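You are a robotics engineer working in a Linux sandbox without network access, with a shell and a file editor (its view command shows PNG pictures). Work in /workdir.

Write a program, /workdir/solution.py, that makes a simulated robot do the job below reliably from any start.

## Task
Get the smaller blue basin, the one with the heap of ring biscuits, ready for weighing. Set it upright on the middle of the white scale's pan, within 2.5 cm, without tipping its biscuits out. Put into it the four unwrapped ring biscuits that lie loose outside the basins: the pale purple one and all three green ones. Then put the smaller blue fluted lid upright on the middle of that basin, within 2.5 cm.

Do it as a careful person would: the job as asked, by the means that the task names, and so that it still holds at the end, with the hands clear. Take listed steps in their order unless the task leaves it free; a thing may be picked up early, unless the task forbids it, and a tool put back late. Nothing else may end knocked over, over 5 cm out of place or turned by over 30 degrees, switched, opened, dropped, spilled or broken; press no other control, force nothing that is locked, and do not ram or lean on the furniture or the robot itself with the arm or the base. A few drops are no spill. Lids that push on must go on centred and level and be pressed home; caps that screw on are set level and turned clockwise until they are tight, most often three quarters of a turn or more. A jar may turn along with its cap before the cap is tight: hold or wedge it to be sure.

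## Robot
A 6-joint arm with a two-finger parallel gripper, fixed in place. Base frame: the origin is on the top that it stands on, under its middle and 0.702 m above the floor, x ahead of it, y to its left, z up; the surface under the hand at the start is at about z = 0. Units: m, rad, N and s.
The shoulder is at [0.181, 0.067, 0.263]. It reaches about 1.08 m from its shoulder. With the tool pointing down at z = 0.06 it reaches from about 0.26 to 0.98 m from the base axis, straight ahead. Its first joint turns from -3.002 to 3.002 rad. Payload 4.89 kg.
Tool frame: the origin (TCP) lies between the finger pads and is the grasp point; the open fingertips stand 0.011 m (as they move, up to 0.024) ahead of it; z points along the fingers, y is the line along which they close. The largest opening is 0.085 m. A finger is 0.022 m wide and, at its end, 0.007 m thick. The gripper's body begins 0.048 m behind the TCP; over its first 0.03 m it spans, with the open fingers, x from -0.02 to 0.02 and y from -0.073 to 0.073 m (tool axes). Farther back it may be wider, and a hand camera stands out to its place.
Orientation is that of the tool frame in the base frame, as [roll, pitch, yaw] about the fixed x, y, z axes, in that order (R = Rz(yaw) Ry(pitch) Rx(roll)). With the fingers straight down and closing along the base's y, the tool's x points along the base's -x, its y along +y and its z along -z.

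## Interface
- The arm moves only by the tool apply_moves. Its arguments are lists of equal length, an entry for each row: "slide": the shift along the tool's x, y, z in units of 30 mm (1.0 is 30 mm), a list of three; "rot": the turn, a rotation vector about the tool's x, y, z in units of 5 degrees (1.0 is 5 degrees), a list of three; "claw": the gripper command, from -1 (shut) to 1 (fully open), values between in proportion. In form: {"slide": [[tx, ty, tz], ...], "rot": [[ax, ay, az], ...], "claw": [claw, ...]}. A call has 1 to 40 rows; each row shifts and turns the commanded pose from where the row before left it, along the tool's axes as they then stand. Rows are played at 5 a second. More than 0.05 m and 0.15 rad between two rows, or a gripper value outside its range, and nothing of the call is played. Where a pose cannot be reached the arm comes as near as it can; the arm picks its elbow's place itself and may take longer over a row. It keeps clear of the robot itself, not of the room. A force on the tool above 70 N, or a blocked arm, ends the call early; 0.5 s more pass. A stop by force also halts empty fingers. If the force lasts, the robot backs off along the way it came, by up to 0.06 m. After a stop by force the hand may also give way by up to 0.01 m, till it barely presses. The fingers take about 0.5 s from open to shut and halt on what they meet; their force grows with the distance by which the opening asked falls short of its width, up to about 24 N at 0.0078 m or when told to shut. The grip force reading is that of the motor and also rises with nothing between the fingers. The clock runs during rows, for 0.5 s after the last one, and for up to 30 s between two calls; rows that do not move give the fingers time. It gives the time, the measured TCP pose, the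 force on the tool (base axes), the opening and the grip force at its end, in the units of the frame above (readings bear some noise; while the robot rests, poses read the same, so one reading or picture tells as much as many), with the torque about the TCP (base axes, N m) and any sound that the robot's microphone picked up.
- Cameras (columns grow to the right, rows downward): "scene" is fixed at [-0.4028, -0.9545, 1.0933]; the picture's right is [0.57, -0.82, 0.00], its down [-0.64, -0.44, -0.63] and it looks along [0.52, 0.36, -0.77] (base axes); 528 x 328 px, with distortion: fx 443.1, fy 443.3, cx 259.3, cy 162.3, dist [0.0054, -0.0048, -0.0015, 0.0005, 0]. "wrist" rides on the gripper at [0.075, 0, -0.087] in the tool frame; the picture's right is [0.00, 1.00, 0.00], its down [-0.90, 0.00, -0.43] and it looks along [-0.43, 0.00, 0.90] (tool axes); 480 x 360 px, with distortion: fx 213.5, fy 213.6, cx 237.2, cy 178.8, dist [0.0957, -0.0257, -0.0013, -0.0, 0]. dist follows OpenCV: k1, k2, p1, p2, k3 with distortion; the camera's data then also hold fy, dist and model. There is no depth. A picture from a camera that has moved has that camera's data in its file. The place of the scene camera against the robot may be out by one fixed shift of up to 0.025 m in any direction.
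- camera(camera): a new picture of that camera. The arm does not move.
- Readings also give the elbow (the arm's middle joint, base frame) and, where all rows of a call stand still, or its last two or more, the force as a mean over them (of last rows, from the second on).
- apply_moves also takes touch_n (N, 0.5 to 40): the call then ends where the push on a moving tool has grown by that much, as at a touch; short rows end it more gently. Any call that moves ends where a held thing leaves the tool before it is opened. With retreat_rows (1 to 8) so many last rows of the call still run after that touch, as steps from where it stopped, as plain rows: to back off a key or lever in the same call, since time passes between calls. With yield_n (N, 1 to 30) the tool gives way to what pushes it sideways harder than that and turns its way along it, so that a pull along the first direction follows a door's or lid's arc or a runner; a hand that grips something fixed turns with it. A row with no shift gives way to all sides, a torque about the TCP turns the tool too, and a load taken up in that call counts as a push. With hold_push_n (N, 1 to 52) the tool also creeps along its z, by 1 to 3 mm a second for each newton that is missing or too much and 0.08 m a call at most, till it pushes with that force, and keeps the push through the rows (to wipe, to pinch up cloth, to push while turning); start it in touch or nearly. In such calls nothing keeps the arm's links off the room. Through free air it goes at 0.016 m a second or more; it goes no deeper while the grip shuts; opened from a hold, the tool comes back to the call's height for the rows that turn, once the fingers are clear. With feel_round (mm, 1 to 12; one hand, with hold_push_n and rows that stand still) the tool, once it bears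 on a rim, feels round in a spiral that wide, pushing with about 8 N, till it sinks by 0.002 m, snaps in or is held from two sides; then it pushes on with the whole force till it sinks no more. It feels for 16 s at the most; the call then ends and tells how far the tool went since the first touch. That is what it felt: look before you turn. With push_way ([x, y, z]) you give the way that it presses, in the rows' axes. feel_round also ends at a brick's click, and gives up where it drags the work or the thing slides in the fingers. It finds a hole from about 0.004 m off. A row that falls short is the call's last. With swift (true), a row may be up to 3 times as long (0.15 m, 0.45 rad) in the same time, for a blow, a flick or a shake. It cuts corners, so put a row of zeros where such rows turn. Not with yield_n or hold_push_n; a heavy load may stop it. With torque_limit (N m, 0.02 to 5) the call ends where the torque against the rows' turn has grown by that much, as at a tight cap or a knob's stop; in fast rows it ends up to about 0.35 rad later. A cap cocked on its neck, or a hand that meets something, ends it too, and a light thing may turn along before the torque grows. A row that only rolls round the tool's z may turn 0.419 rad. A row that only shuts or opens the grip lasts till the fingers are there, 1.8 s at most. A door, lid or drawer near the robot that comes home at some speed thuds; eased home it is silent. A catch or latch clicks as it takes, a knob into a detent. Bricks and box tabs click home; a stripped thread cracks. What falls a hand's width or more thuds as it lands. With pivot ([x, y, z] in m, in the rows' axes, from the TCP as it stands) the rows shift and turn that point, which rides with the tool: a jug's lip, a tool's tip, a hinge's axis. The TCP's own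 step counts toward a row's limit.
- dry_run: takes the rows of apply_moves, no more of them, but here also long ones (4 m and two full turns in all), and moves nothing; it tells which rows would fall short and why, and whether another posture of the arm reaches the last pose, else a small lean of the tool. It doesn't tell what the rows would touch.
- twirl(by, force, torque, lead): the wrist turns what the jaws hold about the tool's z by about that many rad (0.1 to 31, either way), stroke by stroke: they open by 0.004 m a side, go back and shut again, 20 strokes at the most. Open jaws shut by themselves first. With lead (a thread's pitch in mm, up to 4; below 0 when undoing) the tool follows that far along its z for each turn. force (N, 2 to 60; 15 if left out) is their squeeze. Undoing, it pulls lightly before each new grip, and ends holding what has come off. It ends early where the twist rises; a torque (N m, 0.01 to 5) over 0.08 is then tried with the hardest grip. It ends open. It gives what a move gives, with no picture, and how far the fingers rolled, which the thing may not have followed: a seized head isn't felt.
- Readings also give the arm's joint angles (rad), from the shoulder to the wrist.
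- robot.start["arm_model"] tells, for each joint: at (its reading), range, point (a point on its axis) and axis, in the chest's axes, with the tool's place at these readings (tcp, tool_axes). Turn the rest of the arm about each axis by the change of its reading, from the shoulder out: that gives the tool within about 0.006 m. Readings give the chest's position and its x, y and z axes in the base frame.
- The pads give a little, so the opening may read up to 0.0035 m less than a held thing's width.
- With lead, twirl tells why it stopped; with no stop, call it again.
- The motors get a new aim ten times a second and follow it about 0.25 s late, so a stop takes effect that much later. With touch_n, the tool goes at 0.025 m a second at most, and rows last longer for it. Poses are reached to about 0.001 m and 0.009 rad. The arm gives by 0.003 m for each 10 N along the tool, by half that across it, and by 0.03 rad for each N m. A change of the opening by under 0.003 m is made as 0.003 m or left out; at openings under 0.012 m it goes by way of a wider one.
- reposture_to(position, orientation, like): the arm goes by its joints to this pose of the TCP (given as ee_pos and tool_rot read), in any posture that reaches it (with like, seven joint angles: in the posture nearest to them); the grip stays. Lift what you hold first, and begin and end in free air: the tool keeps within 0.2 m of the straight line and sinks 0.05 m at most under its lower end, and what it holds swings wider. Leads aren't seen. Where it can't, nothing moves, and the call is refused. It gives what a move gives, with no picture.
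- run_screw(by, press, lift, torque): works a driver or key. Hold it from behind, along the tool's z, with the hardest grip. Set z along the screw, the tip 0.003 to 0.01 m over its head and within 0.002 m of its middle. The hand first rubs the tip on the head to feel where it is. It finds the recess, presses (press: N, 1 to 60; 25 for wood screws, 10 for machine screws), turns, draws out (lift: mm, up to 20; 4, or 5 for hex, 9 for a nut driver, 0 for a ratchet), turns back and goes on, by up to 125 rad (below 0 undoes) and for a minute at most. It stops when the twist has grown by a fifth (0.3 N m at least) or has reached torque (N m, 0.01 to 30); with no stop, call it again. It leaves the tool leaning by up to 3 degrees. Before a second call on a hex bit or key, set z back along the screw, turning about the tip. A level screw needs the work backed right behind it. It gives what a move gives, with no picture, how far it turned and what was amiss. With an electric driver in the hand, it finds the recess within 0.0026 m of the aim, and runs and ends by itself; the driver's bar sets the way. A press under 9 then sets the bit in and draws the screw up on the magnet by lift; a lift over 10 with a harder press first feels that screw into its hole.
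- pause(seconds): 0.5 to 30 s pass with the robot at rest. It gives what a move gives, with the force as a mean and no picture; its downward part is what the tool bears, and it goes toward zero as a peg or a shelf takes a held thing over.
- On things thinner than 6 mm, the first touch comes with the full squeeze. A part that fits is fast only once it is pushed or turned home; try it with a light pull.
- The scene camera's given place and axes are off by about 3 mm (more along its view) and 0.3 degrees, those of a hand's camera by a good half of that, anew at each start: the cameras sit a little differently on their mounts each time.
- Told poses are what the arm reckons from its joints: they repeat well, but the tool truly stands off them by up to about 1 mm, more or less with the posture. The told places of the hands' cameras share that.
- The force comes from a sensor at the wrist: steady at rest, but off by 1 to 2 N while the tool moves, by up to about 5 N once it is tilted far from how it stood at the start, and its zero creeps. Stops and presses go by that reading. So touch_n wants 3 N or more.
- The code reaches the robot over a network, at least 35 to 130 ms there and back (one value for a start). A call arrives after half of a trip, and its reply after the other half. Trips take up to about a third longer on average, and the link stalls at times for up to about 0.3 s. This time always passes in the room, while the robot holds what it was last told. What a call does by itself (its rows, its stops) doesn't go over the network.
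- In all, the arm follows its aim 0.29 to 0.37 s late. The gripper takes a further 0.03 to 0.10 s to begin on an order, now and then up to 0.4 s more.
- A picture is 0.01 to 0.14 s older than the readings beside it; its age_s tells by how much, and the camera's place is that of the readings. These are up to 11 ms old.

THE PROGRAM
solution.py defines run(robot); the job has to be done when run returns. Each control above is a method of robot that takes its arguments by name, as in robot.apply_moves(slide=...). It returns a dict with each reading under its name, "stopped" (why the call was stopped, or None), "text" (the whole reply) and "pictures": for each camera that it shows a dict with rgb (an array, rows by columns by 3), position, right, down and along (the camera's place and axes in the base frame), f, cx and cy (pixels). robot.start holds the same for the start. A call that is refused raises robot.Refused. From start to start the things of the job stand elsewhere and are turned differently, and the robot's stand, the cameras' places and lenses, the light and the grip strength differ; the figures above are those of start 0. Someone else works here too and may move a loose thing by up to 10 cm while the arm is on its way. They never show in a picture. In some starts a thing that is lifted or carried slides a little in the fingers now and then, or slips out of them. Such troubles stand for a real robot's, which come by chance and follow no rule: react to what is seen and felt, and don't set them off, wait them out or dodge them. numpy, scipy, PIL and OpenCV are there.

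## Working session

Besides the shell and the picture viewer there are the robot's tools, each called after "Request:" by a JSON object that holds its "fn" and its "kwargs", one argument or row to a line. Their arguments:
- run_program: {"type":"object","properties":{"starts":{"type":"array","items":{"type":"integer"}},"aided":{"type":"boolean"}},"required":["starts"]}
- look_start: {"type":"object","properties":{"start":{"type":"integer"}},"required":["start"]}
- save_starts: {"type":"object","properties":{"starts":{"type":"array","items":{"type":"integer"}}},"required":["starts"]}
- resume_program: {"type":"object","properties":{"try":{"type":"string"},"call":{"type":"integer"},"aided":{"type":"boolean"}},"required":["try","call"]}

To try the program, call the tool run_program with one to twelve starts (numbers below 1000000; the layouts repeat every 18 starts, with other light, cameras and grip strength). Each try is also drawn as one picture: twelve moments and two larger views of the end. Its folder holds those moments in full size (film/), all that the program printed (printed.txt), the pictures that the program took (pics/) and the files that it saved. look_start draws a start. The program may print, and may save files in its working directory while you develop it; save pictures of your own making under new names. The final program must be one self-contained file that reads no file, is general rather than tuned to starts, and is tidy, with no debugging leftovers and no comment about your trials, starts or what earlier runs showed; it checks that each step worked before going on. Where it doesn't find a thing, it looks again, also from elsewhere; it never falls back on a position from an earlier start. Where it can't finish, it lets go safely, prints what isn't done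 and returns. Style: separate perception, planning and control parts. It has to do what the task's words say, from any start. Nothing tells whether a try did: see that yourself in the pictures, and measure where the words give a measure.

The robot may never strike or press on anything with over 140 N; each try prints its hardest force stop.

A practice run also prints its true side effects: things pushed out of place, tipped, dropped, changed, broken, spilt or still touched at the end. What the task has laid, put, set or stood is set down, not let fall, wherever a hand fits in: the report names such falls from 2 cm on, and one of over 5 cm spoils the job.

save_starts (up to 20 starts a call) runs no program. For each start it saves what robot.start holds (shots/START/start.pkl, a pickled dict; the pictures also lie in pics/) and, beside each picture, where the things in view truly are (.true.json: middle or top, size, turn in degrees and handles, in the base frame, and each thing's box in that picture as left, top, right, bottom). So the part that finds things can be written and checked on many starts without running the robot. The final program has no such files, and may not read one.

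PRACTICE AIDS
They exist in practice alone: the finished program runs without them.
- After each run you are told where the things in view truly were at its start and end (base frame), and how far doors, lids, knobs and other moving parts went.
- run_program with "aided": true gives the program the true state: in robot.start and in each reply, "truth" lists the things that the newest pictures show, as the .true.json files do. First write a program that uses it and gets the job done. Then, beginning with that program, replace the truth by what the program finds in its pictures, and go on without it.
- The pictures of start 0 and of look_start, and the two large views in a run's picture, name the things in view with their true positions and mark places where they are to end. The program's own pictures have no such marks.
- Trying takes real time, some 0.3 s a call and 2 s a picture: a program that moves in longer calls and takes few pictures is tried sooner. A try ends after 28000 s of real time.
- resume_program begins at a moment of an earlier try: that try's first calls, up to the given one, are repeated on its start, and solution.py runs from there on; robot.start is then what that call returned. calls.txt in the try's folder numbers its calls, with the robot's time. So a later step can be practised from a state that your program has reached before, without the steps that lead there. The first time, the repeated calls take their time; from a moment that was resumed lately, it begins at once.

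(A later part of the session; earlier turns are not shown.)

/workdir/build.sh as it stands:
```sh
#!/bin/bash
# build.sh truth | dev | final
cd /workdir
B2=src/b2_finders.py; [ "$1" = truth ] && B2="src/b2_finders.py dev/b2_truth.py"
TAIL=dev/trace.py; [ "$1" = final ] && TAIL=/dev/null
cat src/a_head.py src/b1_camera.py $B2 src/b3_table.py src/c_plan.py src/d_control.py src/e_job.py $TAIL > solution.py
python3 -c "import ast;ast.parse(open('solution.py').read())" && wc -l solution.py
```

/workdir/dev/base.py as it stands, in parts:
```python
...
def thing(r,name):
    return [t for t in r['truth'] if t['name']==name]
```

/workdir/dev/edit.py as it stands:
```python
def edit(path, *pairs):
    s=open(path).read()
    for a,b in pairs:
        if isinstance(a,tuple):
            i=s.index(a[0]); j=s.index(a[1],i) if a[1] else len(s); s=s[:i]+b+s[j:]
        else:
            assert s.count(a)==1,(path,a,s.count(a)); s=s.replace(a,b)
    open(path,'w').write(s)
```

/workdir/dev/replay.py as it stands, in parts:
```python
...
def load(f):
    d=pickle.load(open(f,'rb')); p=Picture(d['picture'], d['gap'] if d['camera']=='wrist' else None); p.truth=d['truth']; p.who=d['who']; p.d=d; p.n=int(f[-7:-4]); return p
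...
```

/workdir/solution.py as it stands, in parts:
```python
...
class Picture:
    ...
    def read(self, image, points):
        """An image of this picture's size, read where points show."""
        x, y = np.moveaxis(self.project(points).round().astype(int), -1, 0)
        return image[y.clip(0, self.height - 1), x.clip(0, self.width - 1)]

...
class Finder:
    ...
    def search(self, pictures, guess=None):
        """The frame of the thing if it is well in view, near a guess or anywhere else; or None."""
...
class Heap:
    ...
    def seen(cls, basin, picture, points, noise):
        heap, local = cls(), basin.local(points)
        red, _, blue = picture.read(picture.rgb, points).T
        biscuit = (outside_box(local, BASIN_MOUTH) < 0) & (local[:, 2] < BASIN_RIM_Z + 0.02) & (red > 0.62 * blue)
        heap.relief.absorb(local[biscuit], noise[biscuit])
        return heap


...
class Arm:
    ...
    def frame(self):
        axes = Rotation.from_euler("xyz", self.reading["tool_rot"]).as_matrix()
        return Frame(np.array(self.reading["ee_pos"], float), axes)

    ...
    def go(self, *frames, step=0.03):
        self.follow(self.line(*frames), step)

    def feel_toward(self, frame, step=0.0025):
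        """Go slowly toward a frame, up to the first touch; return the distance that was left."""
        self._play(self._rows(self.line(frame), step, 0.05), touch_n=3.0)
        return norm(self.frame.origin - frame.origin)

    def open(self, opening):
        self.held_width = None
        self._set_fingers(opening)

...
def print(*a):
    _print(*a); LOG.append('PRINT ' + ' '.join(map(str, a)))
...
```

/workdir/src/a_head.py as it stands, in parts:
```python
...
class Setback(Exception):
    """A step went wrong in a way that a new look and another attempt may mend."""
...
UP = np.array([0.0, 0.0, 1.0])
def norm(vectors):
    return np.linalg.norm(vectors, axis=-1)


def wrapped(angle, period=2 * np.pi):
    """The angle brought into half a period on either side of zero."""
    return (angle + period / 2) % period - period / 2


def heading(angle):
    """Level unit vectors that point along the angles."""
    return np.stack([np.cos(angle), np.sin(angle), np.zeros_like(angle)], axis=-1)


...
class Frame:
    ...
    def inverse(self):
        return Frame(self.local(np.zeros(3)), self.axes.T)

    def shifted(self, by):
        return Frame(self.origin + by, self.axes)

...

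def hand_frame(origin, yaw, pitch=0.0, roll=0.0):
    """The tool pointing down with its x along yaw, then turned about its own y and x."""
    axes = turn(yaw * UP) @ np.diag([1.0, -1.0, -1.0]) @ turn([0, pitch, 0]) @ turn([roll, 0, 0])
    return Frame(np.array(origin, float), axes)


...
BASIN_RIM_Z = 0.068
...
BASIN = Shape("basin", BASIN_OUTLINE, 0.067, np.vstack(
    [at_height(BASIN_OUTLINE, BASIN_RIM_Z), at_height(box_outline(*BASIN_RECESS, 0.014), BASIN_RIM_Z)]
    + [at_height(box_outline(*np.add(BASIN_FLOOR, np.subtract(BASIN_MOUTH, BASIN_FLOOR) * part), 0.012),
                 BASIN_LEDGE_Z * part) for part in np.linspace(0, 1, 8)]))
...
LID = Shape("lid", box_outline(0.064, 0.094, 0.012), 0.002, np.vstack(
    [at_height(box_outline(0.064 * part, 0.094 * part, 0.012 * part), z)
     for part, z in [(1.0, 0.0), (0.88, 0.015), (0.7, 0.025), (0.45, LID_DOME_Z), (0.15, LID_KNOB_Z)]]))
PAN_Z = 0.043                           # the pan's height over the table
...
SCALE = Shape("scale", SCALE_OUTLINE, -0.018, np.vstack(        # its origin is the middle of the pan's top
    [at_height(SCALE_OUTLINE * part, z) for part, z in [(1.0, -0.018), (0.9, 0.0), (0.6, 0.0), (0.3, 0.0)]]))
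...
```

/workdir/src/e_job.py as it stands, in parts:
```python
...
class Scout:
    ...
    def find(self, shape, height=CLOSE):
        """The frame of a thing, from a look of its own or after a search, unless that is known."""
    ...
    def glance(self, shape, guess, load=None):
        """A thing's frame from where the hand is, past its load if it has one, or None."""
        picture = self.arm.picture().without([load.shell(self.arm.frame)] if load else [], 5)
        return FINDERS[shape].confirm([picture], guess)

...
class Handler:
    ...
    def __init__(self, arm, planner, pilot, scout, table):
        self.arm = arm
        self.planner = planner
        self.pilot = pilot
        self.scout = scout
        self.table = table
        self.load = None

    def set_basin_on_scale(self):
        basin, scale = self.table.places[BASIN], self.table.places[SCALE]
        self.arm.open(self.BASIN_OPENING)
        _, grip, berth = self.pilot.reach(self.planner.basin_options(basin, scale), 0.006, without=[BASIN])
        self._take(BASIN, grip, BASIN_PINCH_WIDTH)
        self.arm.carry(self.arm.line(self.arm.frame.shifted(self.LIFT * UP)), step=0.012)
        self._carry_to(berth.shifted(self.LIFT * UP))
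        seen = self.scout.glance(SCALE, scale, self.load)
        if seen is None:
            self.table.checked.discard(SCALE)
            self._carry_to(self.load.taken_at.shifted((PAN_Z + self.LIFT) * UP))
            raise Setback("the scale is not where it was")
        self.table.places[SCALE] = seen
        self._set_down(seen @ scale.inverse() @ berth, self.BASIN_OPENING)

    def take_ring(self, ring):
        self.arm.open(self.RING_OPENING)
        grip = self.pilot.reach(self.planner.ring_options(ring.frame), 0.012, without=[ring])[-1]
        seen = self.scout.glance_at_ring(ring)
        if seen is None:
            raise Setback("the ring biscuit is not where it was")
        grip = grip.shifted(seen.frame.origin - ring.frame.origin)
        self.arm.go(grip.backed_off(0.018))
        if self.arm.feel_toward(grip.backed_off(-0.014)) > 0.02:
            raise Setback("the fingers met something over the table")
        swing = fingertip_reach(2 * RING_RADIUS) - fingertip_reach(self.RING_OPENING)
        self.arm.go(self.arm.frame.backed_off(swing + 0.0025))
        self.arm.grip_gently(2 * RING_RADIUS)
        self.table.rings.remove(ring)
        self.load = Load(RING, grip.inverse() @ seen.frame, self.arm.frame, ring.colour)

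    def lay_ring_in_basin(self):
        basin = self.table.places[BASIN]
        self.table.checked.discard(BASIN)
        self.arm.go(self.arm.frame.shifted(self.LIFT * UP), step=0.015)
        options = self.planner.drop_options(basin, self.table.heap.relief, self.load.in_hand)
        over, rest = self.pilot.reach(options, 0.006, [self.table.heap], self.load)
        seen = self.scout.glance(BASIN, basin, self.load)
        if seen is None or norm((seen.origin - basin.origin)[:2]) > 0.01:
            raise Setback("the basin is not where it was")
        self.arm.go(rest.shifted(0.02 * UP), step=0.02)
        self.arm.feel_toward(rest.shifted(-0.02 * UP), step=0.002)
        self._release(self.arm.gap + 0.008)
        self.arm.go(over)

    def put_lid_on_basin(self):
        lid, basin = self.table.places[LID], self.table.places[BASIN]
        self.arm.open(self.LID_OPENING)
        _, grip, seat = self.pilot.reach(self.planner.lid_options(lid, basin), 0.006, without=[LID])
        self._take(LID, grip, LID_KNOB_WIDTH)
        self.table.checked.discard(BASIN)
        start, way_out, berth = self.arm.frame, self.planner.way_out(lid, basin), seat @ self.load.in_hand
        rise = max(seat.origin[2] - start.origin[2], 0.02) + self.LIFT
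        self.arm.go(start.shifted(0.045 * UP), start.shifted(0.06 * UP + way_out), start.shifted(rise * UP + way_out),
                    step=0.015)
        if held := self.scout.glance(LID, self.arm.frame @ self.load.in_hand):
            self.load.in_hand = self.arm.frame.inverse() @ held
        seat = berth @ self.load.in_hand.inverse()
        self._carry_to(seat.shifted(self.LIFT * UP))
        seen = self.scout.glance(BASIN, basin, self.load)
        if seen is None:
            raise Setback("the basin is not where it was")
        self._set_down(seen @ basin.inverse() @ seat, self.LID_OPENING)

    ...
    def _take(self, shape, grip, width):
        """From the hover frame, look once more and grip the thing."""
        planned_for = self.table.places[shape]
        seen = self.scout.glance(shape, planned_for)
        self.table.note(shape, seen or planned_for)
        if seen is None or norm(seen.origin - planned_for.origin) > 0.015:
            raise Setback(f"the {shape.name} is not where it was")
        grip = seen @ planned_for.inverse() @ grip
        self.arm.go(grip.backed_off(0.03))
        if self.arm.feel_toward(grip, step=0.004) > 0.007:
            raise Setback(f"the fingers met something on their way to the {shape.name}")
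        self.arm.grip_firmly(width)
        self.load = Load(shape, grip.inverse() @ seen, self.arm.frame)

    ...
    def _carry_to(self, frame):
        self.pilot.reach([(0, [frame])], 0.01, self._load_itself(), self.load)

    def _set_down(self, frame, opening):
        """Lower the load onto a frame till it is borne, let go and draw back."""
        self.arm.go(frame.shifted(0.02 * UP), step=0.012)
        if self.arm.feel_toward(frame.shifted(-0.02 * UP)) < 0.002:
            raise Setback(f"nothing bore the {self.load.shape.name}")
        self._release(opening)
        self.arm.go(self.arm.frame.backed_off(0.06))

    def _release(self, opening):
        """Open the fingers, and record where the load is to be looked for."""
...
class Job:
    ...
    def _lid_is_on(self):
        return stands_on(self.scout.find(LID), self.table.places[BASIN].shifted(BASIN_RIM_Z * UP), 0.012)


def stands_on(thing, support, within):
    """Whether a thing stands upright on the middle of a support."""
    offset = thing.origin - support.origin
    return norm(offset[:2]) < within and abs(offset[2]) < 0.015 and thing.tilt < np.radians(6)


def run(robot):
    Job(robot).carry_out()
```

```bash
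cd /workdir && python3 - <<'E'
import sys; sys.path.insert(0,'dev')
from edit import edit
edit('src/e_job.py',
(('''        seen = self.scout.glance(SCALE, scale, self.load)''','''    def take_ring('''),
'''        if not apart(self.scale_doubted_at, scale, 0.01) or not apart(self.scout.glance(SCALE, scale, self.load), scale, 0.018):
            pass
'''+'\n'))
s=open('src/e_job.py').read()
i=s.index("        if not apart(self.scale_doubted_at"); j=s.index("    def take_ring(")
s=s[:i]+'''        seen = self.scout.glance(SCALE, scale, self.load)
        if not (is_near(seen, scale, 0.018) or is_near(self.scale_missed_at, scale, 0.008)):
            self.scale_missed_at = scale
            self.table.checked.discard(SCALE)
            self._carry_to(self.load.taken_at.shifted((PAN_Z + self.LIFT) * UP))
            raise Setback("the scale is not where it was")
        self._set_down(berth, self.BASIN_OPENING)

'''+s[j:]
open('src/e_job.py','w').write(s)
edit('src/e_job.py',
('''        self.load = None

    def set_basin''','''        self.load = None
        self.scale_missed_at = None     # if a full look finds it there again, the basin had merely hidden it

    def set_basin'''),
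('''        seen = self.scout.glance(BASIN, basin, self.load)
        if seen is None or norm((seen.origin - basin.origin)[:2]) > 0.01:
''','''        if not is_near(self.scout.glance(BASIN, basin, self.load), basin, 0.012):
'''),
('''        if seen is None or norm(seen.origin - planned_for.origin) > 0.015:
''','''        if not is_near(seen, planned_for, 0.015):
'''),
('''self._set_down(seen @ basin.inverse() @ seat, self.LID_OPENING)''','''self._set_down(seen @ basin.inverse() @ seat, self.LID_OPENING, 0.003 * heading(np.arange(6) * np.pi / 3))'''),
(('''    def _set_down(''','''        self._release(opening)'''),'''    def _set_down(self, frame, opening, nudges=()):
        """Lower the load onto a frame till it is borne, let go and draw back.

        As long as it is borne too high, it is lifted and tried at the next of the nudges.
        """
        for nudge in (0, *nudges):
            self.arm.go(frame.shifted(nudge + 0.02 * UP), step=0.012)
            height = self.arm.feel_toward(frame.shifted(nudge - 0.02 * UP)) - 0.02
            if height < -0.018:
                raise Setback(f"nothing bore the {self.load.shape.name}")
            if height < 0.004:
                break
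'''),
(('''def stands_on(''','''def run('''),'''def stands_on(thing, support, within):
    """Whether a thing stands upright on the middle of a support."""
    return (is_near(thing, support, within) and abs(thing.origin[2] - support.origin[2]) < 0.015
            and thing.tilt < np.radians(6))


'''),
('''        return stands_on(self.scout.find(LID), self.table.places[BASIN].shifted(BASIN_RIM_Z * UP), 0.012)
''','''        lid, rim = self.scout.find(LID), self.table.places[BASIN].shifted(BASIN_RIM_Z * UP)
        return stands_on(lid, rim, 0.012) and abs(wrapped(lid.yaw - rim.yaw, np.pi)) < np.radians(10)
'''))
edit('src/a_head.py',
('''def hand_frame(''','''def is_near(frame, other, within):
    """Whether there is a frame, and it lies within a distance of another as seen from above."""
    return frame is not None and norm((frame.origin - other.origin)[:2]) < within


def hand_frame('''))
E
./build.sh dev; sed -n '/def set_basin_on_scale/,/def take_ring/p' solution.py; cat > dev/report.py <<'E'
import sys,re,glob
for d in sorted(glob.glob('/workdir/runs/'+sys.argv[1]+'_*'),key=lambda d:int(d.split('start')[1])):
    try: L=open(d+'/log.txt').read().split('\n')
    except FileNotFoundError: print(d,'no log'); continue
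    print('==',d.split('/')[-1], 'lid tries', sum('put_lid_on_basin>_set_down>feel' in l for l in L), 'dry', sum(' DRY ' in l for l in L))
    for k,l in enumerate(L):
        if l.startswith('PRINT') and 'is done' not in l: print('   ',L[k-1][:170]); print('   ',l)
        if 'set_basin_on_scale\', \'glance' in l: print(L[k+1][:150])
        if re.search(r'thud|crack|click',l): print('    SOUND',l[:40],l[-80:])
E
```

```text
1703 solution.py
    def set_basin_on_scale(self):
        basin, scale = self.table.places[BASIN], self.table.places[SCALE]
        self.arm.open(self.BASIN_OPENING)
        _, grip, berth = self.pilot.reach(self.planner.basin_options(basin, scale), 0.006, without=[BASIN])
        self._take(BASIN, grip, BASIN_PINCH_WIDTH)
        self.arm.carry(self.arm.line(self.arm.frame.shifted(self.LIFT * UP)), step=0.012)
        self._carry_to(berth.shifted(self.LIFT * UP))
        seen = self.scout.glance(SCALE, scale, self.load)
        if not (is_near(seen, scale, 0.018) or is_near(self.scale_missed_at, scale, 0.008)):
            self.scale_missed_at = scale
            self.table.checked.discard(SCALE)
            self._carry_to(self.load.taken_at.shifted((PAN_Z + self.LIFT) * UP))
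            raise Setback("the scale is not where it was")
        self._set_down(berth, self.BASIN_OPENING)

    def take_ring(self, ring):
```

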